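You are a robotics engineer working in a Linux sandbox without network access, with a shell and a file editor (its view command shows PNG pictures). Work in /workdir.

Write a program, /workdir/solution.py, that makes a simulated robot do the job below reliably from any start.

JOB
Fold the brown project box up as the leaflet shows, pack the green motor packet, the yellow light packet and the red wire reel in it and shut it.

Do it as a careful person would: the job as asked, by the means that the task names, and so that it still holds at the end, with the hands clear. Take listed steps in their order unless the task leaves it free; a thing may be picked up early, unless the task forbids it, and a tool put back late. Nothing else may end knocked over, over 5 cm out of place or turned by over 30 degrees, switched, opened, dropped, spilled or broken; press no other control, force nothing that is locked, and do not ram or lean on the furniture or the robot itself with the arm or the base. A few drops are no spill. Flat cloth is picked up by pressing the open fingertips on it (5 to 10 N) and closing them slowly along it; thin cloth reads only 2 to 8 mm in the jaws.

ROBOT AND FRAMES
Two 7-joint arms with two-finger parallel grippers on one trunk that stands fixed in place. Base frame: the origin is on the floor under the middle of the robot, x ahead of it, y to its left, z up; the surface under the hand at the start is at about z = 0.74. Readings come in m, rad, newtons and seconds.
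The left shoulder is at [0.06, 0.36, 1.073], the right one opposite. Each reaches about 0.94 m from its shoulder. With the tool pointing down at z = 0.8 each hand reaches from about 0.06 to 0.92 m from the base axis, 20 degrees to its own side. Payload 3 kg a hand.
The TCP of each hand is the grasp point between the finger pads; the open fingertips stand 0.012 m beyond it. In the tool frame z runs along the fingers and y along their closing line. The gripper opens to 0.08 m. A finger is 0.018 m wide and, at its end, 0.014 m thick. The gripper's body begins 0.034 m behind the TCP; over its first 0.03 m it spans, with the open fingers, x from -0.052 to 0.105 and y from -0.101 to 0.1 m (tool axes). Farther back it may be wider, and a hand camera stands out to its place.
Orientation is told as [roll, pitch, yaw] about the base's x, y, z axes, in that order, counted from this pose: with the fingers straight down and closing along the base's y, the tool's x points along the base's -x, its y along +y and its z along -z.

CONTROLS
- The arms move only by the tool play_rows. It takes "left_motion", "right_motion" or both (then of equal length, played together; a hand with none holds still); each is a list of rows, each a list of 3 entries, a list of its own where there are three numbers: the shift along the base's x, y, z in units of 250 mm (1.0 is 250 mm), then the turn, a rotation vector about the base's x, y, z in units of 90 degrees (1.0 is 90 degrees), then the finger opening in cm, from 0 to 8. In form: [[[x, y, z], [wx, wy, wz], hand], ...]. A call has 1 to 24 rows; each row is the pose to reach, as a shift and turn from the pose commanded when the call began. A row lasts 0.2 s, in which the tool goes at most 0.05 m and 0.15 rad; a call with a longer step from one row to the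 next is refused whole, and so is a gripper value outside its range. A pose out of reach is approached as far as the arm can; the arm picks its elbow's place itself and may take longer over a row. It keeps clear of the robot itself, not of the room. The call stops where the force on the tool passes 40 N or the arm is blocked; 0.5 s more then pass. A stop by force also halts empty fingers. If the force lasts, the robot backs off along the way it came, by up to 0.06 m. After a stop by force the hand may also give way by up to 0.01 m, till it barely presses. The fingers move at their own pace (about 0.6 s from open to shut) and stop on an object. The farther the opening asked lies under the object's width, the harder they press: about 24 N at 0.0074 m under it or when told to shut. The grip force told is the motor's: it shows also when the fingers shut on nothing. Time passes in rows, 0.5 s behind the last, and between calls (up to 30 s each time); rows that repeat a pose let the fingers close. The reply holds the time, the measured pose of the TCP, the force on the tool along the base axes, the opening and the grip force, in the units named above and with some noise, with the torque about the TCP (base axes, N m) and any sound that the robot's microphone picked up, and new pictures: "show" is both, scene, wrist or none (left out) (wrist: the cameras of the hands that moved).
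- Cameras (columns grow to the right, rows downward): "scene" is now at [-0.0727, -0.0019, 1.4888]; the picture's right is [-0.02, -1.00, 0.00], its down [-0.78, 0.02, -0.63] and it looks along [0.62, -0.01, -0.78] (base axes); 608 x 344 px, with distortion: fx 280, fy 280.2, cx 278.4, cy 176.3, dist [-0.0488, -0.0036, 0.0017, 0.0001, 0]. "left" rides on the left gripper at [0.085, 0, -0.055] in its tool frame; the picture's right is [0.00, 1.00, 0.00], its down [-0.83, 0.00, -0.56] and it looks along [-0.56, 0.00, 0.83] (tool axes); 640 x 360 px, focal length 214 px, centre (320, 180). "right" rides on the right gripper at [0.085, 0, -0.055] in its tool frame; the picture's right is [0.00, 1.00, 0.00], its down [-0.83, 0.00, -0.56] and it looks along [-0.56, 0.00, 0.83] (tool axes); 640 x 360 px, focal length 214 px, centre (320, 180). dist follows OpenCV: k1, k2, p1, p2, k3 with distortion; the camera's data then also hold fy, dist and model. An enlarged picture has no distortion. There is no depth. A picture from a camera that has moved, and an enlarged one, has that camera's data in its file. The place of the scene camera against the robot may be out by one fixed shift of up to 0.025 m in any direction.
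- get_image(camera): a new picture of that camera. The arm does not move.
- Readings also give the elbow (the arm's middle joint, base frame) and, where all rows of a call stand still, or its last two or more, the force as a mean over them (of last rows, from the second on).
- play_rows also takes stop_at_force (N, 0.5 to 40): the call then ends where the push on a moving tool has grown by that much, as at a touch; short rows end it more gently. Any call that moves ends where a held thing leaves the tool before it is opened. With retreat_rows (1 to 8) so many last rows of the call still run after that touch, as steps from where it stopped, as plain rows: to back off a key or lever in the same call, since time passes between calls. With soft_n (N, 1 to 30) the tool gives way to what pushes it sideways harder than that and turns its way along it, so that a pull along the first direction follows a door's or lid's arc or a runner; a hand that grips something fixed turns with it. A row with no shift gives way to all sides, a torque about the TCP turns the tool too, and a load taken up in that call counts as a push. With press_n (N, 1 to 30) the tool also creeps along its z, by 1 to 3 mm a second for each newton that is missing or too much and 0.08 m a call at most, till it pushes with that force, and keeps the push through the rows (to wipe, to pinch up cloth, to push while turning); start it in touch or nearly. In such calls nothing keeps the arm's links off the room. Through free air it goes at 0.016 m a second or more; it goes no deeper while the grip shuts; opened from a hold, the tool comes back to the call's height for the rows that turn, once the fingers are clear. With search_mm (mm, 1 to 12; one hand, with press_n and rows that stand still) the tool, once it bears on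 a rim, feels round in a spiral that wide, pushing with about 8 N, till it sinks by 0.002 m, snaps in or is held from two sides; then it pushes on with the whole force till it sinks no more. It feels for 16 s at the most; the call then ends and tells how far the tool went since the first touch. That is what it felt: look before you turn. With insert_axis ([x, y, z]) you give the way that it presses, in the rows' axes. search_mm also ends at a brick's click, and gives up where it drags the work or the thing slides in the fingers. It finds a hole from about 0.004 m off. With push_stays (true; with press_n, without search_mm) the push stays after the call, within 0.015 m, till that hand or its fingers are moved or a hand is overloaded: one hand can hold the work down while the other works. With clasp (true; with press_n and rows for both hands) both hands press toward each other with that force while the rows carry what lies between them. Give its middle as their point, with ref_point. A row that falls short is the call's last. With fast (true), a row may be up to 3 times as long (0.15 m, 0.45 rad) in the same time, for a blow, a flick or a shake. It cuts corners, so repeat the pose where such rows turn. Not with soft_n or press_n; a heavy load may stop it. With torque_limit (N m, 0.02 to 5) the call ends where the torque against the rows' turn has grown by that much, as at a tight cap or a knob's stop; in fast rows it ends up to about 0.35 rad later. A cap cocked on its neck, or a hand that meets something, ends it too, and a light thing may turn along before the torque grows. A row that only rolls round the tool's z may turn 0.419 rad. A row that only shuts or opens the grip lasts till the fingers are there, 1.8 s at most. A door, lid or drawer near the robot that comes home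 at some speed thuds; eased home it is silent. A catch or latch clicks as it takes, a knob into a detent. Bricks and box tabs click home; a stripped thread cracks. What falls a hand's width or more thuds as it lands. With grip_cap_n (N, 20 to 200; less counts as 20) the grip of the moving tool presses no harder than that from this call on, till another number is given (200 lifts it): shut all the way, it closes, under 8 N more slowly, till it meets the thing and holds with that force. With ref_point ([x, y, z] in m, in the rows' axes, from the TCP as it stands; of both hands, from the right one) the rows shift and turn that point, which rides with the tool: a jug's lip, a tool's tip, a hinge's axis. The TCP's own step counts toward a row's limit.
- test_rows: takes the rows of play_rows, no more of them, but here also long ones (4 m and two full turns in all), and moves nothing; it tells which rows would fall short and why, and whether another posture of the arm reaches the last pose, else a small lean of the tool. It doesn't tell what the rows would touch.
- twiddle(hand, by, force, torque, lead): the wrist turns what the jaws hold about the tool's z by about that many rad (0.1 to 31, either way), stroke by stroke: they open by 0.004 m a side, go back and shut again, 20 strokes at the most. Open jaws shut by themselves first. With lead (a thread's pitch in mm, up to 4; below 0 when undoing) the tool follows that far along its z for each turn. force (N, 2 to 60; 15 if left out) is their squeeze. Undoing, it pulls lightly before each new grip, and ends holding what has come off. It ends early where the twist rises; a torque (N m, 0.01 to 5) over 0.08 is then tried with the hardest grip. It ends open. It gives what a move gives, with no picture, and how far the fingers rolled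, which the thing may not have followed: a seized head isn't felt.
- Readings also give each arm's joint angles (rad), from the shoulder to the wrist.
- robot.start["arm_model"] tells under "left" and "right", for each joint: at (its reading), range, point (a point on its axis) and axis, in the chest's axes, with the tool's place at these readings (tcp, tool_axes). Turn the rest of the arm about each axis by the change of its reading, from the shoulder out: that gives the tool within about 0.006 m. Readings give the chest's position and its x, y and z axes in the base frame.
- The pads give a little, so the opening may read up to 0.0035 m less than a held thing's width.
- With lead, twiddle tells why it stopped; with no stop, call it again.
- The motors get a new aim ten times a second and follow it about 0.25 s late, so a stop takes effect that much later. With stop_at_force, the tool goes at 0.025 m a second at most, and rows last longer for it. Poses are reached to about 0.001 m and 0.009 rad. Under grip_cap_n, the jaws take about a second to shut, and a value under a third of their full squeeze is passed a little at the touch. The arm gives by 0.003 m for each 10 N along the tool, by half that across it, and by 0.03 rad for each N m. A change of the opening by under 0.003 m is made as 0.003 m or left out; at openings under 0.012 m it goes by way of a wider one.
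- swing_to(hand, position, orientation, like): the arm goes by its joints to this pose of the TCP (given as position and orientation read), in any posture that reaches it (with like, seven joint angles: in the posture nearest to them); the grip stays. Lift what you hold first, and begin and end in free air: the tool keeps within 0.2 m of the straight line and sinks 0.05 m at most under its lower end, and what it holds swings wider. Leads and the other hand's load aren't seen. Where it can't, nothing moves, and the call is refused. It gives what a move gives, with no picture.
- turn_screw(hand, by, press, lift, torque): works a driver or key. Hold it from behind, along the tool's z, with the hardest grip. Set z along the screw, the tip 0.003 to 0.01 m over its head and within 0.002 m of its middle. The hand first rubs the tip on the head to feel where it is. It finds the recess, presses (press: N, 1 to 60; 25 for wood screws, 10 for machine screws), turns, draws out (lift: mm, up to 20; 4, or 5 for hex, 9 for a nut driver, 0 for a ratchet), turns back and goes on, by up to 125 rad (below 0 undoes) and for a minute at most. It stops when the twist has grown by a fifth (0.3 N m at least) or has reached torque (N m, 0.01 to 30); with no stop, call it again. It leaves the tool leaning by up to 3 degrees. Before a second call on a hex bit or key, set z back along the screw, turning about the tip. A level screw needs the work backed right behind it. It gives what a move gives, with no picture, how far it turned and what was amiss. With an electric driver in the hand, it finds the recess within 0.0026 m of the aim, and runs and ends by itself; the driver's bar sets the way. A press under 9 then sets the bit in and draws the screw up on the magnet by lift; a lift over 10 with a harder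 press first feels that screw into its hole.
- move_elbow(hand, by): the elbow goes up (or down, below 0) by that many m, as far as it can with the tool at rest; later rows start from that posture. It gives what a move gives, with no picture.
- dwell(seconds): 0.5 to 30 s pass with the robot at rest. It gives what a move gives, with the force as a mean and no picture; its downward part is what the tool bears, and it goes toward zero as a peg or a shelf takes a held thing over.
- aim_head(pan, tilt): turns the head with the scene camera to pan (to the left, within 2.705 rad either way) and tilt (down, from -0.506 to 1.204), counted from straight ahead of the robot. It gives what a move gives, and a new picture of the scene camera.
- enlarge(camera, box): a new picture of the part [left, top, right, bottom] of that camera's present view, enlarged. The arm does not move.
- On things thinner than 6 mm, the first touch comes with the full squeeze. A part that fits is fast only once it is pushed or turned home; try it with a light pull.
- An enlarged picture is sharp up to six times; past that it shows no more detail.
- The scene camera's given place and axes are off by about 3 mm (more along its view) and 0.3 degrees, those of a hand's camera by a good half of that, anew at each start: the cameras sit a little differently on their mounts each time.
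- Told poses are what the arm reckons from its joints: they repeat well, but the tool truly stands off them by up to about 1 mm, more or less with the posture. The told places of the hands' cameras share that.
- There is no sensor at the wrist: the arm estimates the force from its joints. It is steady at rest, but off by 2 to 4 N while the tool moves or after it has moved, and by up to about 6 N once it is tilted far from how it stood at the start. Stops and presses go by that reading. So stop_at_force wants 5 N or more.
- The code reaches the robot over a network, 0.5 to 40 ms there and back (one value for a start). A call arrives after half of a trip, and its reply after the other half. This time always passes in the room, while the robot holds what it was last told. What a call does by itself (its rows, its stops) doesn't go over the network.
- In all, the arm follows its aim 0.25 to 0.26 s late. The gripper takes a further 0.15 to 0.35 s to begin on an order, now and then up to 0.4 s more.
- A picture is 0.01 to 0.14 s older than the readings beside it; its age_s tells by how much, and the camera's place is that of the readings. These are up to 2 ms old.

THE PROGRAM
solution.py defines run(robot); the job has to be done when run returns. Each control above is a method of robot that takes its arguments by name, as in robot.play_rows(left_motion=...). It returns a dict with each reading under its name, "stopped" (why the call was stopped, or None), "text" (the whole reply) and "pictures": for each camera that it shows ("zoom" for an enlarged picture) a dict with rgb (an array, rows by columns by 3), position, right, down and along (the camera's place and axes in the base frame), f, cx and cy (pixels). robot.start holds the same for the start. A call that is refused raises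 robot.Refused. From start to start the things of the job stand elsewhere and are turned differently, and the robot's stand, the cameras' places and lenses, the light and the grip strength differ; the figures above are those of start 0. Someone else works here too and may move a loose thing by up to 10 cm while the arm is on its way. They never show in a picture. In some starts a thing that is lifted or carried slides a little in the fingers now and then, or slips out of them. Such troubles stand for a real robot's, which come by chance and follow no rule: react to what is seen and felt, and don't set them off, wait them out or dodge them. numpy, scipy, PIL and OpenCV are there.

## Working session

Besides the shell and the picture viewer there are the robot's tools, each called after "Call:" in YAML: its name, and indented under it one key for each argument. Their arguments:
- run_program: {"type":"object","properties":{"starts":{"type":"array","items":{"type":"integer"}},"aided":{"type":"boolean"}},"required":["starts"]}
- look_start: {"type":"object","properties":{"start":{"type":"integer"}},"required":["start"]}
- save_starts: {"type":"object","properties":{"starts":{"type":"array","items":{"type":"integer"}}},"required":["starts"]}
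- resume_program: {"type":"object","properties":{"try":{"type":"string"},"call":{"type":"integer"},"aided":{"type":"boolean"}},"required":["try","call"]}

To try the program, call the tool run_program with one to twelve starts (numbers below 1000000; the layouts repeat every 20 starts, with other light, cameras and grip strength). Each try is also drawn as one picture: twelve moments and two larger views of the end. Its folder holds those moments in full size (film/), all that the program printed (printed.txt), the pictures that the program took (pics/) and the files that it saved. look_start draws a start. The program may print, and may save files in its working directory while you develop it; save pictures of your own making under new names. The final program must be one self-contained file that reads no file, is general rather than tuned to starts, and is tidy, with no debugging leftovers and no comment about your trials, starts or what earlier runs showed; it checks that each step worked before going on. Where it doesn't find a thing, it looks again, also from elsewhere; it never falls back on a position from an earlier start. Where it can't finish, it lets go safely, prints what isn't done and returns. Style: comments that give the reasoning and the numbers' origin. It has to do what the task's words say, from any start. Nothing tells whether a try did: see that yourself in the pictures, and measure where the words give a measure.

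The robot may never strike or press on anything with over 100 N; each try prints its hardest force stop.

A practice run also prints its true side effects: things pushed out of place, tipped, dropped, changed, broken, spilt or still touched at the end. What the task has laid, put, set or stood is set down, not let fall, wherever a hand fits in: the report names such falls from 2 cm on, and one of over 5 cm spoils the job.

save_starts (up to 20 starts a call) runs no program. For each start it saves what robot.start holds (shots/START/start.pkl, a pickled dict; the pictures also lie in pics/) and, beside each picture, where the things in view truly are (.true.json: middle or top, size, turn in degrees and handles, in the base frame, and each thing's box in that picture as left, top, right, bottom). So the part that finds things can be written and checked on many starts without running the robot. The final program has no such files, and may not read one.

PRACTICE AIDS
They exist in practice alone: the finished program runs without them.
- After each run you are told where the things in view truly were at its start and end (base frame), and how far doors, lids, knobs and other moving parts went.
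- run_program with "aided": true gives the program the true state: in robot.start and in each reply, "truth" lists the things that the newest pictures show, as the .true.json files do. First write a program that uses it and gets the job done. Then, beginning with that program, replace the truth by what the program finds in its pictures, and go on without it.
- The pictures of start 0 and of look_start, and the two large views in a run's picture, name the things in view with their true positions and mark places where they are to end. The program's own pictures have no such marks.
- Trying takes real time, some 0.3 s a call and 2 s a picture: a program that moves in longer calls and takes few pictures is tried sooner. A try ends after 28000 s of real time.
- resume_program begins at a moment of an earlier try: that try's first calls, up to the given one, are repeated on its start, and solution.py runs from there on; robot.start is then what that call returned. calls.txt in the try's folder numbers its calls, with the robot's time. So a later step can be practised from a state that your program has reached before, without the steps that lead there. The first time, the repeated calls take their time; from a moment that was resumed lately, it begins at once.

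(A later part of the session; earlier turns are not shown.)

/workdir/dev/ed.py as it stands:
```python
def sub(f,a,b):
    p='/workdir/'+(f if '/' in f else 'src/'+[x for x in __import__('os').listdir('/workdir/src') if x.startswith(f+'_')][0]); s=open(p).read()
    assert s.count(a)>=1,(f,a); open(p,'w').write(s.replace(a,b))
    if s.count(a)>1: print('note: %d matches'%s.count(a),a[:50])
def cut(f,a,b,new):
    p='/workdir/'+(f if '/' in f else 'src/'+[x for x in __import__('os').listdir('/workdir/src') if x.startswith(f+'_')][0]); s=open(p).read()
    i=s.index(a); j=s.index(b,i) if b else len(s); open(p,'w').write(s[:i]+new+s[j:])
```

```bash
cd /workdir; cut -c1-170 runs/061_start0/log.txt
```

```text
#0 t0 MOVED deck spacer [0.586, 0.52, 0.766] [0.586, 0.57, 0.766]
#0 t0 == find the blank and the things
#1 t4 MOVED deck spacer [0.586, 0.57, 0.766] [0.586, 0.52, 0.766]
#1 t4 MOVED brass thumb nut [0.526, 0.52, 0.754] [0.526, 0.57, 0.754]
#1 t4 MOVED rover battery [0.466, 0.527, 0.755] [0.466, 0.595, 0.755]
#1 t4 MOVED deck spacer [0.586, 0.52, 0.766] [0.586, 0.57, 0.766]
#2 t4 MOVED rover battery [0.466, 0.595, 0.755] [0.466, 0.527, 0.755]
#2 t4 MOVED brass thumb nut [0.526, 0.57, 0.754] [0.526, 0.52, 0.754]
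#2 t4 MOVED deck spacer [0.586, 0.57, 0.766] [0.586, 0.52, 0.766]
#2 t4 MOVED brass thumb nut [0.526, 0.52, 0.754] [0.526, 0.57, 0.754]
#2 t4 MOVED rover battery [0.466, 0.527, 0.755] [0.466, 0.595, 0.755]
#2 t4 MOVED deck spacer [0.586, 0.52, 0.766] [0.586, 0.57, 0.766]
#3 t4 MOVED rover battery [0.466, 0.595, 0.755] [0.466, 0.527, 0.755]
#3 t4 MOVED brass thumb nut [0.526, 0.57, 0.754] [0.526, 0.52, 0.754]
#3 t4 MOVED deck spacer [0.586, 0.57, 0.766] [0.586, 0.52, 0.766]
#3 t4 MOVED brass thumb nut [0.526, 0.52, 0.754] [0.526, 0.57, 0.754]
#3 t4 MOVED rover battery [0.466, 0.527, 0.755] [0.466, 0.595, 0.755]
#3 t4 MOVED deck spacer [0.586, 0.52, 0.766] [0.586, 0.57, 0.766]
#4 t4 MOVED rover battery [0.466, 0.595, 0.755] [0.466, 0.527, 0.755]
#4 t4 MOVED brass thumb nut [0.526, 0.57, 0.754] [0.526, 0.52, 0.754]
#4 t4 MOVED deck spacer [0.586, 0.57, 0.766] [0.586, 0.52, 0.766]
#4 t4 MOVED brass thumb nut [0.526, 0.52, 0.754] [0.526, 0.57, 0.754]
#4 t4 MOVED rover battery [0.466, 0.527, 0.755] [0.466, 0.595, 0.755]
#4 t4 MOVED deck spacer [0.586, 0.52, 0.766] [0.586, 0.57, 0.766]
#13 t17 MOVED rover battery [0.466, 0.595, 0.755] [0.466, 0.527, 0.755]
#13 t17 MOVED brass thumb nut [0.526, 0.57, 0.754] [0.526, 0.52, 0.754]
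#13 t17 MOVED deck spacer [0.586, 0.57, 0.766] [0.586, 0.52, 0.766]
#13 t17 MOVED brass thumb nut [0.526, 0.52, 0.754] [0.526, 0.57, 0.754]
#13 t17 MOVED rover battery [0.466, 0.527, 0.755] [0.466, 0.595, 0.755]
#13 t17 MOVED deck spacer [0.586, 0.52, 0.766] [0.586, 0.57, 0.766]
#14 t17 MOVED rover battery [0.466, 0.595, 0.755] [0.466, 0.527, 0.755]
#14 t17 MOVED brass thumb nut [0.526, 0.57, 0.754] [0.526, 0.52, 0.754]
#14 t17 MOVED deck spacer [0.586, 0.57, 0.766] [0.586, 0.52, 0.766]
#14 t17 MOVED brass thumb nut [0.526, 0.52, 0.754] [0.526, 0.57, 0.754]
#14 t17 MOVED rover battery [0.466, 0.527, 0.755] [0.466, 0.595, 0.755]
#14 t17 MOVED deck spacer [0.586, 0.52, 0.766] [0.586, 0.57, 0.766]
#14 t17 calib [99. 99. 95. 95. 93. 99.] [  0.1 -15.2  14.1] [-4.5  3.1 -2.9] [-0.7 -0.9  2.7] [-0.6 -1.2  0.1]
#15 t17 MOVED rover battery [0.466, 0.595, 0.755] [0.466, 0.527, 0.755]
#15 t17 MOVED brass thumb nut [0.526, 0.57, 0.754] [0.526, 0.52, 0.754]
#15 t17 MOVED deck spacer [0.586, 0.57, 0.766] [0.586, 0.52, 0.766]
#15 t17 MOVED brass thumb nut [0.526, 0.52, 0.754] [0.526, 0.57, 0.754]
#15 t17 MOVED rover battery [0.466, 0.527, 0.755] [0.466, 0.595, 0.755]
#15 t17 MOVED deck spacer [0.586, 0.52, 0.766] [0.586, 0.57, 0.766]
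#16 t19 MOVED rover battery [0.466, 0.595, 0.755] [0.466, 0.527, 0.755]
#16 t19 MOVED brass thumb nut [0.526, 0.57, 0.754] [0.526, 0.52, 0.754]
#16 t19 MOVED deck spacer [0.586, 0.57, 0.766] [0.586, 0.52, 0.766]
#16 t19 MOVED brass thumb nut [0.526, 0.52, 0.754] [0.526, 0.57, 0.754]
#16 t19 MOVED rover battery [0.466, 0.527, 0.755] [0.466, 0.595, 0.755]
#16 t19 MOVED deck spacer [0.586, 0.52, 0.766] [0.586, 0.57, 0.766]
#17 t19 MOVED rover battery [0.466, 0.595, 0.755] [0.466, 0.527, 0.755]
#17 t19 MOVED brass thumb nut [0.526, 0.57, 0.754] [0.526, 0.52, 0.754]
#17 t19 MOVED deck spacer [0.586, 0.57, 0.766] [0.586, 0.52, 0.766]
#17 t19 MOVED brass thumb nut [0.526, 0.52, 0.754] [0.526, 0.57, 0.754]
#17 t19 MOVED rover battery [0.466, 0.527, 0.755] [0.466, 0.595, 0.755]
#17 t19 MOVED deck spacer [0.586, 0.52, 0.766] [0.586, 0.57, 0.766]
#17 t19 find green f871 624,235 y46 h20 e[ 0.2 -0.4] -4 z10 t0
#18 t21 MOVED rover battery [0.466, 0.595, 0.755] [0.466, 0.527, 0.755]
#18 t21 MOVED brass thumb nut [0.526, 0.57, 0.754] [0.526, 0.52, 0.754]
#18 t21 MOVED deck spacer [0.586, 0.57, 0.766] [0.586, 0.52, 0.766]
#18 t21 MOVED brass thumb nut [0.526, 0.52, 0.754] [0.526, 0.57, 0.754]
#18 t21 MOVED rover battery [0.466, 0.527, 0.755] [0.466, 0.595, 0.755]
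#18 t21 MOVED deck spacer [0.586, 0.52, 0.766] [0.586, 0.57, 0.766]
#19 t21 MOVED rover battery [0.466, 0.595, 0.755] [0.466, 0.527, 0.755]
#19 t21 MOVED brass thumb nut [0.526, 0.57, 0.754] [0.526, 0.52, 0.754]
#19 t21 MOVED deck spacer [0.586, 0.57, 0.766] [0.586, 0.52, 0.766]
#19 t21 MOVED brass thumb nut [0.526, 0.52, 0.754] [0.526, 0.57, 0.754]
#19 t21 MOVED rover battery [0.466, 0.527, 0.755] [0.466, 0.595, 0.755]
#19 t21 MOVED deck spacer [0.586, 0.52, 0.766] [0.586, 0.57, 0.766]
#19 t21 find yellow f871 434,170 y28 h18 e[ 0.2 -0.4] 0 z9 t0
#20 t22 MOVED rover battery [0.466, 0.595, 0.755] [0.466, 0.527, 0.755]
#20 t22 MOVED brass thumb nut [0.526, 0.57, 0.754] [0.526, 0.52, 0.754]
#20 t22 MOVED deck spacer [0.586, 0.57, 0.766] [0.586, 0.52, 0.766]
#20 t22 MOVED brass thumb nut [0.526, 0.52, 0.754] [0.526, 0.57, 0.754]
#20 t22 MOVED rover battery [0.466, 0.527, 0.755] [0.466, 0.595, 0.755]
#20 t22 MOVED deck spacer [0.586, 0.52, 0.766] [0.586, 0.57, 0.766]
#21 t22 MOVED rover battery [0.466, 0.595, 0.755] [0.466, 0.527, 0.755]
#21 t22 MOVED brass thumb nut [0.526, 0.57, 0.754] [0.526, 0.52, 0.754]
#21 t22 MOVED deck spacer [0.586, 0.57, 0.766] [0.586, 0.52, 0.766]
#21 t22 MOVED brass thumb nut [0.526, 0.52, 0.754] [0.526, 0.57, 0.754]
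#21 t22 MOVED rover battery [0.466, 0.527, 0.755] [0.466, 0.595, 0.755]
#21 t22 MOVED deck spacer [0.586, 0.52, 0.766] [0.586, 0.57, 0.766]
#21 t22 find red f882 581,-242 y-1 h20 e[-1.6  0.4] 77 z10 t0
#21 t22 work 512,-32 edge 360.0 box 539,1 y-74.0 e[-0.2 -1.8] 0.0
#21 t22 == clear the table round the blank
#22 t22 MOVED rover battery [0.466, 0.595, 0.755] [0.466, 0.527, 0.755]
#22 t22 MOVED brass thumb nut [0.526, 0.57, 0.754] [0.526, 0.52, 0.754]
#22 t22 MOVED deck spacer [0.586, 0.57, 0.766] [0.586, 0.52, 0.766]
#22 t22 MOVED brass thumb nut [0.526, 0.52, 0.754] [0.526, 0.57, 0.754]
#22 t22 MOVED rover battery [0.466, 0.527, 0.755] [0.466, 0.595, 0.755]
#22 t22 MOVED deck spacer [0.586, 0.52, 0.766] [0.586, 0.57, 0.766]
#22 t22 find green f1223 625,235 y47 h20 e[ 0.6 -0.2] -3 z10 t0
#23 t22 MOVED rover battery [0.466, 0.595, 0.755] [0.466, 0.527, 0.755]
#23 t22 MOVED brass thumb nut [0.526, 0.57, 0.754] [0.526, 0.52, 0.754]
#23 t22 MOVED deck spacer [0.586, 0.57, 0.766] [0.586, 0.52, 0.766]
#23 t22 MOVED brass thumb nut [0.526, 0.52, 0.754] [0.526, 0.57, 0.754]
#23 t22 MOVED rover battery [0.466, 0.527, 0.755] [0.466, 0.595, 0.755]
#23 t22 MOVED deck spacer [0.586, 0.52, 0.766] [0.586, 0.57, 0.766]
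#23 t22 find green f1221 624,235 y47 h20 e[ 0.4 -0.3] -3 z10 t0
#24 t25 MOVED rover battery [0.466, 0.595, 0.755] [0.466, 0.527, 0.755]
#24 t25 MOVED brass thumb nut [0.526, 0.57, 0.754] [0.526, 0.52, 0.754]
#24 t25 MOVED deck spacer [0.586, 0.57, 0.766] [0.586, 0.52, 0.766]
#24 t25 MOVED brass thumb nut [0.526, 0.52, 0.754] [0.526, 0.57, 0.754]
#24 t25 MOVED rover battery [0.466, 0.527, 0.755] [0.466, 0.595, 0.755]
#26 t28 find green f214 624,234 y51 h20 e[-0.  -1.1] 1 z10 t0
#31 t38 MOVED brass thumb nut [0.526, 0.57, 0.754] [0.526, 0.52, 0.754]
#32 t39 STOP stopped in row 3 (left hand): the force on the tool changed by as much as was asked; the commanded pose now li l -242,168,7 o38 F-2,1,-2 r 273,-57,100 o80 F1
#35 t42 find yellow f1091 434,169 y28 h18 e[-0.  -0.7] 0 z9 t0
#36 t42 find yellow f1091 434,169 y28 h18 e[ 0.1 -0.6] 0 z9 t0
#39 t46 find yellow f214 433,170 y28 h18 e[-0.6 -0.2] 0 z9 t0
#44 t55 MOVED rover battery [0.466, 0.595, 0.755] [0.466, 0.527, 0.755]
#48 t59 find red f1209 582,-242 y-1 h20 e[-1.3  0.4] 77 z10 t0
#49 t59 find red f1209 582,-242 y-1 h20 e[-1.5  0.3] 77 z10 t0
#50 t62 MOVED brass thumb nut [0.526, 0.52, 0.754] [0.526, 0.57, 0.754]
#51 t63 MOVED brass thumb nut [0.526, 0.57, 0.754] [0.526, 0.52, 0.754]
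#52 t63 find red f214 581,-242 y0 h20 e[-1.9  0.4] 78 z10 t0
#61 t78 MOVED brass thumb nut [0.526, 0.52, 0.754] [0.526, 0.57, 0.754]
#61 t78 MOVED rover battery [0.466, 0.527, 0.755] [0.466, 0.595, 0.755]
#62 t78 MOVED rover battery [0.466, 0.595, 0.755] [0.466, 0.527, 0.755]
#62 t78 MOVED brass thumb nut [0.526, 0.57, 0.754] [0.526, 0.52, 0.754]
#62 t78 MOVED brass thumb nut [0.526, 0.52, 0.754] [0.526, 0.57, 0.754]
#62 t78 MOVED rover battery [0.466, 0.527, 0.755] [0.466, 0.595, 0.755]
#62 t78 find green f1235 636,280 y130 h20 e[-0.5 -0.4] -5 z10 t0
#63 t78 MOVED rover battery [0.466, 0.595, 0.755] [0.466, 0.527, 0.755]
#63 t78 MOVED brass thumb nut [0.526, 0.57, 0.754] [0.526, 0.52, 0.754]
#63 t78 MOVED brass thumb nut [0.526, 0.52, 0.754] [0.526, 0.57, 0.754]
#63 t78 MOVED rover battery [0.466, 0.527, 0.755] [0.466, 0.595, 0.755]
#63 t78 MOVED deck spacer [0.586, 0.52, 0.766] [0.586, 0.57, 0.766]
#63 t78 find yellow f1065 417,268 y133 h18 e[ 0.8 -0. ] -2 z9 t0
#64 t78 MOVED rover battery [0.466, 0.595, 0.755] [0.466, 0.527, 0.755]
#64 t78 MOVED brass thumb nut [0.526, 0.57, 0.754] [0.526, 0.52, 0.754]
#64 t78 MOVED deck spacer [0.586, 0.57, 0.766] [0.586, 0.52, 0.766]
#64 t78 MOVED brass thumb nut [0.526, 0.52, 0.754] [0.526, 0.57, 0.754]
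#64 t78 MOVED rover battery [0.466, 0.527, 0.755] [0.466, 0.595, 0.755]
#64 t78 find red f1199 579,-260 y-1 h20 e[-1.1 -0.1] -58 z10 t0
#64 t78 == turn the blank
#65 t78 MOVED rover battery [0.466, 0.595, 0.755] [0.466, 0.527, 0.755]
#65 t78 MOVED brass thumb nut [0.526, 0.57, 0.754] [0.526, 0.52, 0.754]
#65 t78 MOVED brass thumb nut [0.526, 0.52, 0.754] [0.526, 0.57, 0.754]
#65 t78 MOVED rover battery [0.466, 0.527, 0.755] [0.466, 0.595, 0.755]
#65 t78 look box 539,1 y-74.0 e[-0.3 -1.8] -0.0 sh0.99 mis324  | 
#67 t82 look box 539,1 y-74.0 e[-0.3 -1.7] -0.0 sh0.63 mis735  | 
#69 t88 MOVED brown project box [0.541, 0.001, 0.742] [0.512, -0.031, 0.742]
#70 t91 MOVED brass thumb nut [0.526, 0.57, 0.754] [0.526, 0.52, 0.754]
#70 t91 MOVED rover battery [0.466, 0.595, 0.755] [0.466, 0.527, 0.755]
#71 t91 look box 512,-31 y0.0 e[ 0.5 -0.3] 0.0 sh0.89 mis139  | 
#71 t91 == fold the far side
#73 t94 look box 513,-33 y-0.0 e[ 0.5 -1.6] -0.0 sh0.76 mis559  | 
#75 t96 look box 513,-32 y0.0 e[ 0.5 -1.4] 0.0 sh0.78 mis623  | 
#78 t104 edge felt 0.0 table 2.5 l 1,102,6 o79 F-6,0,18 r 144,20,5 o0 F10,1,2
#84 t127 look box 511,-33 y-0.9 e[ 0.6 -1.7] 0.1 sh0.69 mis687 fS=88/88 | fS88 fFE-11 fBE-12
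#84 t127 == fold the near side
#88 t136 edge felt 5.0 table -0.6 l 0,102,6 o79 F-4,0,17 r -149,21,0 o0 F-11,0,3
#94 t158 look box 512,-32 y-0.6 e[ 1.  -1.2] 0.4 sh0.59 mis740 nS=-2/0 | fS88 fFE-11 fBE-12
#94 t158 PRINT Not yet able to fold the near side.
#99 t168 edge felt 6.9 table -0.3 l 1,102,6 o79 F-3,-1,16 r -149,21,1 o0 F-10,0,5
#101 t175 MOVED brown project box [0.512, -0.031, 0.742] [0.531, -0.023, 0.742]
#105 t190 look box 529,-24 y4.6 e[-0.8 -1.3] -0.4 sh0.60 mis916 nS=18/10 | nS10 fS88 fFE-11 fBE-12
#105 t190 PRINT Not yet able to fold the near side.
#112 t216 look box 532,-25 y5.3 e[ 1.  -0.7] 0.3 sh0.72 mis834 nS=88/89 | nS89 nFE-13 nBE-13 fS88 fFE-11 fBE-12
#112 t216 == fold the near front ear
#119 t235 look box 532,-25 y5.4 e[ 0.8 -0.7] 0.4 sh0.73 mis771 nFE=94/93 | nS88 nFE93 nBE-13 fS88 fFE-11 fBE-12
#119 t235 == fold the far front ear
#126 t253 look box 531,-25 y5.3 e[ 0.3 -1.1] 0.3 sh0.72 mis756 fFE=102/91 | nS88 nFE93 nBE-13 fS87 fFE91 fBE-12
#126 t253 == raise the front wall
#129 t257 look box 530,-25 y5.3 e[ 0.8 -0.8] 0.3 sh0.74 mis517  | 
#131 t259 look box 530,-25 y5.4 e[ 1.  -1.1] 0.4 sh0.65 mis573  | 
#134 t267 edge felt 0.0 table 0.3 l 1,22,5 o80 F-3,6,16 r 1,-160,1 o0 F0,-9,2
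#142 t290 look box 531,-23 y5.5 e[ 0.2 -0.2] 0.5 sh0.59 mis838 FW=42/48 | FW48 nS88 nFE93 nBE-13 fS87 fFE91 fBE-12
#142 t290 == lock the front wall
#145 t294 look box 530,-24 y5.5 e[ 0.3 -0.6] 0.5 sh0.72 mis715  | 
#147 t297 look box 530,-24 y5.5 e[ 1.1 -0.1] 0.5 sh0.73 mis784  | 
#153 t314 heard: click, click
#156 t321 == fold the near back ear
#158 t325 look box 530,-25 y5.2 e[ 0.3 -0.6] 0.2 sh0.70 mis437  | 
#160 t328 look box 530,-24 y5.1 e[ 0.3 -0.5] 0.1 sh0.68 mis439  | 
#167 t346 look box 531,-24 y5.0 e[ 0.5 -0.4] -0.0 sh0.84 mis410 nBE=91/90 | WT86 nBE90 fBE-12
#167 t346 == fold the far back ear
#174 t366 look box 531,-24 y5.2 e[ 0.2 -0.6] 0.2 sh0.85 mis362 fBE=96/91 | WT86 nBE90 fBE91
#174 t366 == fold the near wing
#177 t370 look box 531,-24 y5.2 e[ 0.9 -0.2] 0.2 sh0.68 mis484  | 
#179 t373 look box 531,-24 y5.2 e[ 0.9 -0.2] 0.2 sh0.66 mis516  | 
#184 t381 edge felt -4.7 table 3.9 l -133,169,4 o0 F-12,3,0 r 34,111,8 o40 F7,-1,13
#190 t403 look box 532,-25 y2.9 e[ 0.2 -0.7] -0.1 sh0.70 mis652 nW=94/93 | WT86 nBE90 nW93 fBE91
#190 t403 == fold the far wing
#193 t407 look box 530,-24 y3.1 e[ 0.2 -0.1] 0.1 sh0.68 mis579  | 
#195 t409 look box 530,-24 y3.1 e[ 0.4 -0.8] 0.1 sh0.66 mis593  | 
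#199 t418 edge felt -2.1 table 3.5 l 133,170,5 o0 F9,2,-2 r -14,120,8 o80 F-2,0,18
#205 t439 look box 531,-23 y3.6 e[ 0.5 -0.3] -0.4 sh0.62 mis745 fW=96/95 | WT86 nBE90 nW93 fBE91 fW95
#205 t439 == fold the flap
#208 t448 edge felt 0.0 table 2.3 l 31,250,3 o0 F2,10,0 r -15,119,8 o80 F-3,-2,18
#214 t461 look box 531,-25 y2.6 e[ 0.6 -0.4] -0.4 sh0.63 mis758 Fp=52/51 | WT86 Fp51 nBE90 nW93 fBE91 fW95
#214 t461 == raise the lid
#217 t465 look box 530,-25 y2.6 e[0.4 0.1] -0.4 sh0.91 mis109  | 
#219 t468 look box 530,-25 y2.6 e[0.4 0.4] -0.4 sh0.89 mis125  | 
#230 t497 look box 532,-27 y2.5 e[0.6 0. ] -0.5 sh0.84 mis308 BW=46/47 Li=12/11 | BW47 Li11 Fp56 nBE90 nW93 fBE91 fW95
#230 t497 == pack the green motor packet
#232 t499 look box 531,-27 y2.5 e[ 0.4 -0.1] -0.5 sh0.86 mis145  | 
#233 t499 find green f1235 635,280 y131 h20 e[-0.5 -0.3] -4 z10 t0
#236 t504 find green f214 636,280 y135 h20 e[-0.5 -0.3] -0 z10 t0
#242 t512 look box 531,-27 y2.5 e[ 0.4 -0. ] -0.5 sh0.94 mis55  | 
#247 t519 find green f214 570,-39 y93 h20 e[-0.9 -0.8] -0 z13 t0
#248 t523 == pack the yellow light packet
#249 t523 look box 531,-27 y2.5 e[0.4 0.1] -0.5 sh0.96 mis53  | 
#250 t523 find yellow f1064 417,268 y134 h18 e[0.8 0. ] -1 z9 t0
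#253 t526 find yellow f214 416,268 y135 h18 e[0.1 0.3] -0 z9 t0
#259 t535 look box 532,-27 y2.5 e[0.5 0. ] -0.5 sh0.85 mis132  | 
#261 t540 STOP stopped in row 10 (left hand): the force on the tool changed by as much as was asked; the commanded pose now l l -38,-13,9 o35 F-3,2,0 r -34,-244,100 o80 F
#264 t542 find yellow f214 495,-40 y93 h18 e[1.  0.8] 0 z12 t0
#265 t546 == pack the red wire reel
#266 t546 look box 532,-27 y2.5 e[ 0.6 -0. ] -0.5 sh0.94 mis0  | 
#267 t546 find red f1199 579,-260 y-1 h20 e[-1.2  0.2] -58 z10 t0
#270 t549 find red f214 579,-261 y3 h20 e[-1.2 -1.3] -54 z10 t0
#271 t550 MOVED red wire reel [0.58, -0.26, 0.75] [0.606, -0.211, 0.75]
#277 t559 PRINT While trying to pack the red wire reel: the fingers missed the red wire reel.
#280 t565 MOVED brass thumb nut [0.526, 0.52, 0.754] [0.526, 0.57, 0.754]
#280 t565 MOVED rover battery [0.466, 0.527, 0.755] [0.466, 0.595, 0.755]
#281 t565 MOVED rover battery [0.466, 0.595, 0.755] [0.466, 0.527, 0.755]
#281 t565 MOVED brass thumb nut [0.526, 0.57, 0.754] [0.526, 0.52, 0.754]
#281 t565 MOVED brass thumb nut [0.526, 0.52, 0.754] [0.526, 0.57, 0.754]
#281 t565 MOVED rover battery [0.466, 0.527, 0.755] [0.466, 0.595, 0.755]
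#282 t565 MOVED rover battery [0.466, 0.595, 0.755] [0.466, 0.527, 0.755]
#282 t565 MOVED brass thumb nut [0.526, 0.57, 0.754] [0.526, 0.52, 0.754]
#282 t565 MOVED brass thumb nut [0.526, 0.52, 0.754] [0.526, 0.57, 0.754]
#282 t565 MOVED rover battery [0.466, 0.527, 0.755] [0.466, 0.595, 0.755]
#283 t565 MOVED rover battery [0.466, 0.595, 0.755] [0.466, 0.527, 0.755]
#283 t565 MOVED brass thumb nut [0.526, 0.57, 0.754] [0.526, 0.52, 0.754]
#283 t565 MOVED brass thumb nut [0.526, 0.52, 0.754] [0.526, 0.57, 0.754]
#283 t565 MOVED rover battery [0.466, 0.527, 0.755] [0.466, 0.595, 0.755]
#283 t565 look box 532,-27 y2.5 e[0.6 0. ] -0.5 sh0.94 mis0  | 
#284 t565 MOVED rover battery [0.466, 0.595, 0.755] [0.466, 0.527, 0.755]
#284 t565 MOVED brass thumb nut [0.526, 0.57, 0.754] [0.526, 0.52, 0.754]
#284 t565 MOVED brass thumb nut [0.526, 0.52, 0.754] [0.526, 0.57, 0.754]
#284 t565 MOVED rover battery [0.466, 0.527, 0.755] [0.466, 0.595, 0.755]
#284 t565 look box 532,-27 y2.5 e[0.7 0.1] -0.5 sh0.93 mis0  | 
#285 t565 MOVED rover battery [0.466, 0.595, 0.755] [0.466, 0.527, 0.755]
#285 t565 MOVED brass thumb nut [0.526, 0.57, 0.754] [0.526, 0.52, 0.754]
#285 t565 MOVED brass thumb nut [0.526, 0.52, 0.754] [0.526, 0.57, 0.754]
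#285 t565 MOVED rover battery [0.466, 0.527, 0.755] [0.466, 0.595, 0.755]
#285 t565 find red f1207 605,-211 y-1 h20 e[-0.9  0.4] -57 z10 t0
#286 t567 MOVED brass thumb nut [0.526, 0.57, 0.754] [0.526, 0.52, 0.754]
#286 t567 MOVED rover battery [0.466, 0.595, 0.755] [0.466, 0.527, 0.755]
#286 t567 MOVED brass thumb nut [0.526, 0.52, 0.754] [0.526, 0.57, 0.754]
#287 t570 MOVED brass thumb nut [0.526, 0.57, 0.754] [0.526, 0.52, 0.754]
#288 t570 find red f214 606,-212 y1 h20 e[ 0.4 -1.3] -55 z10 t0
#294 t578 look box 532,-27 y2.5 e[0.7 0.1] -0.5 sh0.77 mis154  | 
#299 t584 find red f214 532,8 y-0 h20 e[1.2 1.7] -59 z13 t0
#300 t586 == shut the box
#303 t591 look box 532,-27 y2.5 e[0.6 0. ] -0.5 sh0.88 mis201  | 
#305 t593 look box 532,-27 y2.5 e[ 0.7 -0. ] -0.5 sh0.88 mis197  | 
#318 t630 look box 533,-33 y3.7 e[0.1 0.4] -0.3 sh0.94 mis6 Li=82/88 | BW86 Li88 Fp90 nBE89 nW92 fBE89 fW94
#324 t650 look box 533,-23 y3.8 e[0.5 8.6] -0.2 sh0.69 mis1703 Li=90/93 | BW87 Li93 Fp86 nBE89 nW92 fBE89 fW94
#325 t653 MOVED brass thumb nut [0.526, 0.52, 0.754] [0.526, 0.57, 0.754]
#325 t653 MOVED rover battery [0.466, 0.527, 0.755] [0.466, 0.595, 0.755]
#326 t653 MOVED rover battery [0.466, 0.595, 0.755] [0.466, 0.527, 0.755]
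#326 t653 MOVED brass thumb nut [0.526, 0.57, 0.754] [0.526, 0.52, 0.754]
#326 t653 MOVED brass thumb nut [0.526, 0.52, 0.754] [0.526, 0.57, 0.754]
#326 t653 MOVED rover battery [0.466, 0.527, 0.755] [0.466, 0.595, 0.755]
#326 t653 FINAL box 533,-23 y3.8 e[0.5 8.6] -0.2 BW87 Li93 Fp86 nBE89 nW92 fBE89 fW94 [('39,-13,13', 0), ('-37,-12,12', 0), ('1,34,13', 0)]
```

View /workdir/runs/061_start0/film.png

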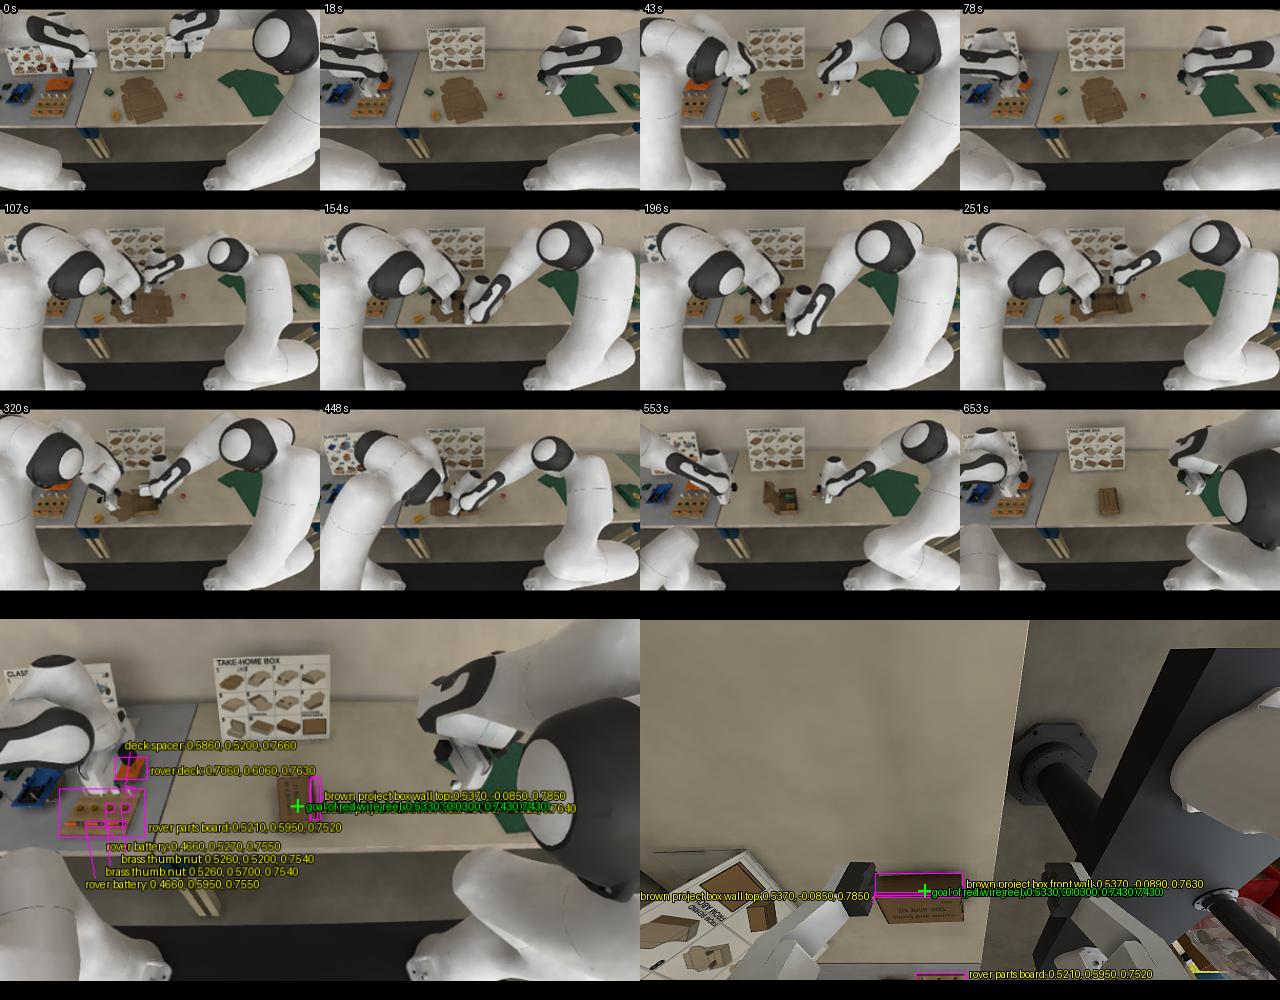

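```bash
cd /workdir; ls; ls src dev; wc -l src/*; cat dev/build; cat dev/hook.py; cat dev/ed.py
```

```text
dev
pics
runs
shots
solution.py
src
start0
dev:
build
core.py
dry.py
dry2.py
e1.py
e2.py
e3.py
e4.py
e5.py
e6.py
e7.py
e8.py
ed.py
hook.py
lib0.py
lib1.py
mk
mont.py
q1.py
q2.py
q3.py
rect.py
shut59.py
steps.py
t1.py
t2.py
t3.py
v0.py
v1.py
v2.py
v3.py
v4.py

src:
a_base.py
b_view.py
c_model.py
d_find.py
e_arms.py
f_bench.py
g_fold.py
h_job.py
   90 src/a_base.py
   50 src/b_view.py
  141 src/c_model.py
  195 src/d_find.py
  117 src/e_arms.py
  163 src/f_bench.py
  289 src/g_fold.py
  193 src/h_job.py
 1238 total
#!/usr/bin/env python3
# build [final] [until=WORDS] [from=RUNDIR:WORDS] [v] [extra=FILE]
import sys, glob, re
o=dict((a.split('=',1)+[1])[:2] for a in sys.argv[1:])
s=''.join(open(f).read() for f in sorted(glob.glob('/workdir/src/?_*.py')))
if 'final' not in o:
    state=frm=None
    if 'from' in o:
        run,frm=o['from'].split(':'); f=sorted(glob.glob('/workdir/runs/%s*/state_*%s*.b64'%(run,frm.replace(' ','_'))))[0]; state=open(f).read(); print(f)
    s+='\n\nSTATE=%r\nFROM=%r\nUNTIL=%r\nVERBOSE=%r\n'%(state,frm,o.get('until'),'v' in o)+open('/workdir/dev/hook.py').read()
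    if 'extra' in o: s+=open('/workdir/dev/'+o['extra']).read()
compile(s,'solution.py','exec'); open('/workdir/solution.py','w').write(s); print(len(s.split('\n')),'lines')


# ================= development hook (not part of the final program)
import pickle, zlib, base64, os
np.set_printoptions(precision=1, suppress=True, linewidth=250)
class Dev: n = 0; truth = {}; fresh = set(); log = open('log.txt', 'w'); t = 0; job = None
def L(*a): print('#%d t%.0f' % (Dev.n, Dev.t), *a, file=Dev.log, flush=True)
def tname(n): return 'brown project box ' + n.replace('near wing', 'left lid wing').replace('far wing', 'right lid wing').replace('near ', 'left ').replace('far ', 'right ').replace('flap', 'lid flap')
def ab(n): return {'floor': 'FL', 'flap': 'Fp', 'lid': 'Li', 'far wing': 'fW', 'near wing': 'nW'}.get(n) or ''.join(w[0] if w in ('near', 'far') else w[0].upper() for w in n.split())
def tangles(): return {n: Dev.truth[tname(n)]['now'] for n in PANELS if tname(n) in Dev.truth}
def tbox():
    b = Dev.truth.get('brown project box')
    return b and Frame(b['centre'][0] * 1000, b['centre'][1] * 1000, b['yaw'])
def note(r):
    Dev.t = r.get('time_s', Dev.t); Dev.fresh = set()
    for t in r.get('truth') or []:
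        old = Dev.truth.get(t['name'])
        if old and 'centre' in t and 'moves' not in t and np.linalg.norm(np.subtract(t['centre'], old['centre'])) > .02 and min(np.linalg.norm(np.subtract(t['centre'], Dev.job.arms.readings[h + '_position'])) for h in SIDE) > .05 and 'inside' not in t['name']:
            L('MOVED', t['name'], old['centre'], t['centre'])
        Dev.truth[t['name']] = t; Dev.fresh.add(t['name'])
_call = Arms.call
def call(self, control, **a):
    r = _call(self, control, **a); Dev.n += 1; note(r)
    if r.get('stopped'): L('STOP', r['stopped'][:110], hands())
    for l in r['text'].split('\n'):
        if l.startswith('heard'): L(l[:100])
    if VERBOSE and control in ('play_rows', 'dwell'): L('   ', hands(), angs())
    return r
Arms.call = call
I = lambda v: ','.join('%d' % round(x) for x in v)
def hands():
    j = Dev.job; F = tbox() or j.box
    return ' '.join('%s %s o%.0f F%s' % (h[0], I(F.local(j.arms.pose(h).p)), j.arms.pose(h).o, I(np.array(j.arms.readings[h + '_contact_force']) @ F.R)) for h in SIDE)
def angs(): return ' '.join('%s%.0f' % (ab(n), a) for n, a in tangles().items() if abs(a) > 1.5 and not (n in Dev.job.locked and abs(a - 90) < 3.5))
def err():
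    j = Dev.job; T = tbox()
    return 'box %s y%.1f' % (I(j.box.c[:2]), j.box.yaw) + (' e%s %.1f' % (T.local(j.box.c)[:2], wrap(j.box.yaw - T.yaw)) + (' TILT%g' % Dev.truth['brown project box']['tilt'] if Dev.truth['brown project box']['tilt'] else '') if T else '')
_place = BoxView.place
def place(self, frame, angles, loose, reaches):
    r = _place(self, frame, angles, loose, reaches); Dev.share = r[1]; Dev.mis = self.misfit(r[0], angles, 4); return r
BoxView.place = place
_look = Bench.look
def look(self, *creases):
    self.follow(); before = dict(box=(*self.box.c[:2], self.box.yaw), angles=dict(self.angles), loose=self.loose(), creases=creases, fix=self.fix['scene'], hue=self.table_hue, held=bool(self.held))
    try: _look(self, *creases)
    finally:
        T = tangles(); B = tbox()
        pickle.dump(dict(before, truth=T, tbox=B and (*B.c[:2], B.yaw)), open('look_%03d.pkl' % Dev.n, 'wb'))
        L('look', err(), 'sh%.2f mis%.0f' % (Dev.share, Dev.mis), ' '.join('%s=%.0f/%s' % (ab(n), self.angles.get(n, 0), '%.0f' % T[n] if n in T else '?') for n in creases), '|', angs() if creases else '')
Bench.look = look
_align = align
def align(views, *a, **k):
    x, s = _align(views, *a, **k)
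    if len(views) > 3: L('calib', (100 * s).round(), x[3:6], x[6:9] * 1000, x[9:12], x[15:18])
    return x, s
_find = find_item
def find_item(view, item, near, within, floor=0.0):
    f = _find(view, item, near, within, floor); t = Dev.truth.get(item.name)
    L('find', item.name.split()[0], 'f%.0f' % view.picture['f'], f and '%s y%.0f h%d' % (I(f.frame.c[:2]), f.frame.yaw, f.size[2]), t and f and 'e%s %.0f' % (f.frame.c[:2] - np.array(t['centre'][:2]) * 1000, wrap(2 * (f.frame.yaw - t['yaw'])) / 2), t and 'z%.0f t%g' % (t['centre'][2] * 1000 - 740, t['tilt']))
    return f
Job.find_item = staticmethod(find_item)
_edge = Folder.press_edge
def press_edge(self, hand, pose, length):
    f = _edge(self, hand, pose, length); L('edge felt %.1f table %.1f' % (f, (pose(length, 0).p - [0, 0, TABLE])[2]), hands()); return f
Folder.press_edge = press_edge
_print = print
def print(*a, **k):
    if 'file' not in k: L('PRINT', *a)
    _print(*a, **k)
def freeze(j):
    fr = lambda F: F and (*F.c[:2], F.yaw)
    return dict(n=Dev.n, fix=j.fix, hue=j.table_hue, box=fr(j.box), angles=j.angles, locked=j.locked, work=fr(j.work), edge=j.edge, room=None if j.room is None else np.clip(j.room, 0, 100).astype('u1'),
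                found={i.name: (fr(f.frame), f.size) for i, f in j.found.items() if f}, held=j.held and (*j.held[:2], tuple(j.held[2]), fr(j.held[3])), aim={h: tuple(q) for h, q in j.arms.aim.items()}, clicks=j.arms.clicks,
                scene=j.scene and {k: v for k, v in j.scene.picture.items() if k != 'rgb'}, truth=Dev.truth)
def thaw(j, s):
    Dev.n = s['n']; Dev.truth = s['truth']; j.fix = s['fix']; j.table_hue = s['hue']; j.box = Frame(*s['box']); j.angles = s['angles']; j.locked = s['locked']; j.work = Frame(*s['work']); j.edge = s['edge']; j.room = s['room'].astype(float)
    j.found = {i: Found(Frame(*s['found'][i.name][0]), s['found'][i.name][1]) for i in ITEMS if i.name in s['found']}
    j.held = s['held'] and (*s['held'][:2], Pose(*s['held'][2]), Frame(*s['held'][3])); j.arms.aim = {h: Pose(*q) for h, q in s['aim'].items()}; j.arms.clicks = s['clicks']
    j.scene = View(dict(s['scene'], rgb=np.full((344, 608, 3), 99, 'u1')), j.fix['scene']); j.top = TopView(j.scene)
_attempt = Bench.attempt
def attempt(self, what, *a, **k):
    if Dev.job is None:
        Dev.job = self; note(self.arms.readings)
        if STATE: thaw(self, pickle.loads(zlib.decompress(base64.b64decode(STATE))))
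    global FROM
    if FROM and FROM not in what: return
    FROM = None
    open('state_%03d_%s.b64' % (Dev.n, what.replace(' ', '_')), 'wb').write(base64.b64encode(zlib.compress(pickle.dumps(freeze(self)))))
    if UNTIL and UNTIL in what: L('END', err(), angs()); raise StopIteration
    L('==', what); _attempt(self, what, *a, **k)
    if 'things' in what: L('work', I(self.work.c[:2]), 'edge', self.edge, err())
Bench.attempt = attempt
_run = run
def run(robot):
    try: _run(robot)
    except StopIteration: return
    Dev.job.box_view(Dev.job.box, 60); B = tbox()
    L('FINAL', err(), angs(), B and [(I(B.local(np.array(t['centre']) * 1000)), t['tilt']) for t in [Dev.truth.get(i.name) for i in ITEMS] if t])
def sub(f,a,b):
    p='/workdir/'+(f if '/' in f else 'src/'+[x for x in __import__('os').listdir('/workdir/src') if x.startswith(f+'_')][0]); s=open(p).read()
    assert s.count(a)>=1,(f,a); open(p,'w').write(s.replace(a,b))
    if s.count(a)>1: print('note: %d matches'%s.count(a),a[:50])
def cut(f,a,b,new):
    p='/workdir/'+(f if '/' in f else 'src/'+[x for x in __import__('os').listdir('/workdir/src') if x.startswith(f+'_')][0]); s=open(p).read()
    i=s.index(a); j=s.index(b,i) if b else len(s); open(p,'w').write(s[:i]+new+s[j:])
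```

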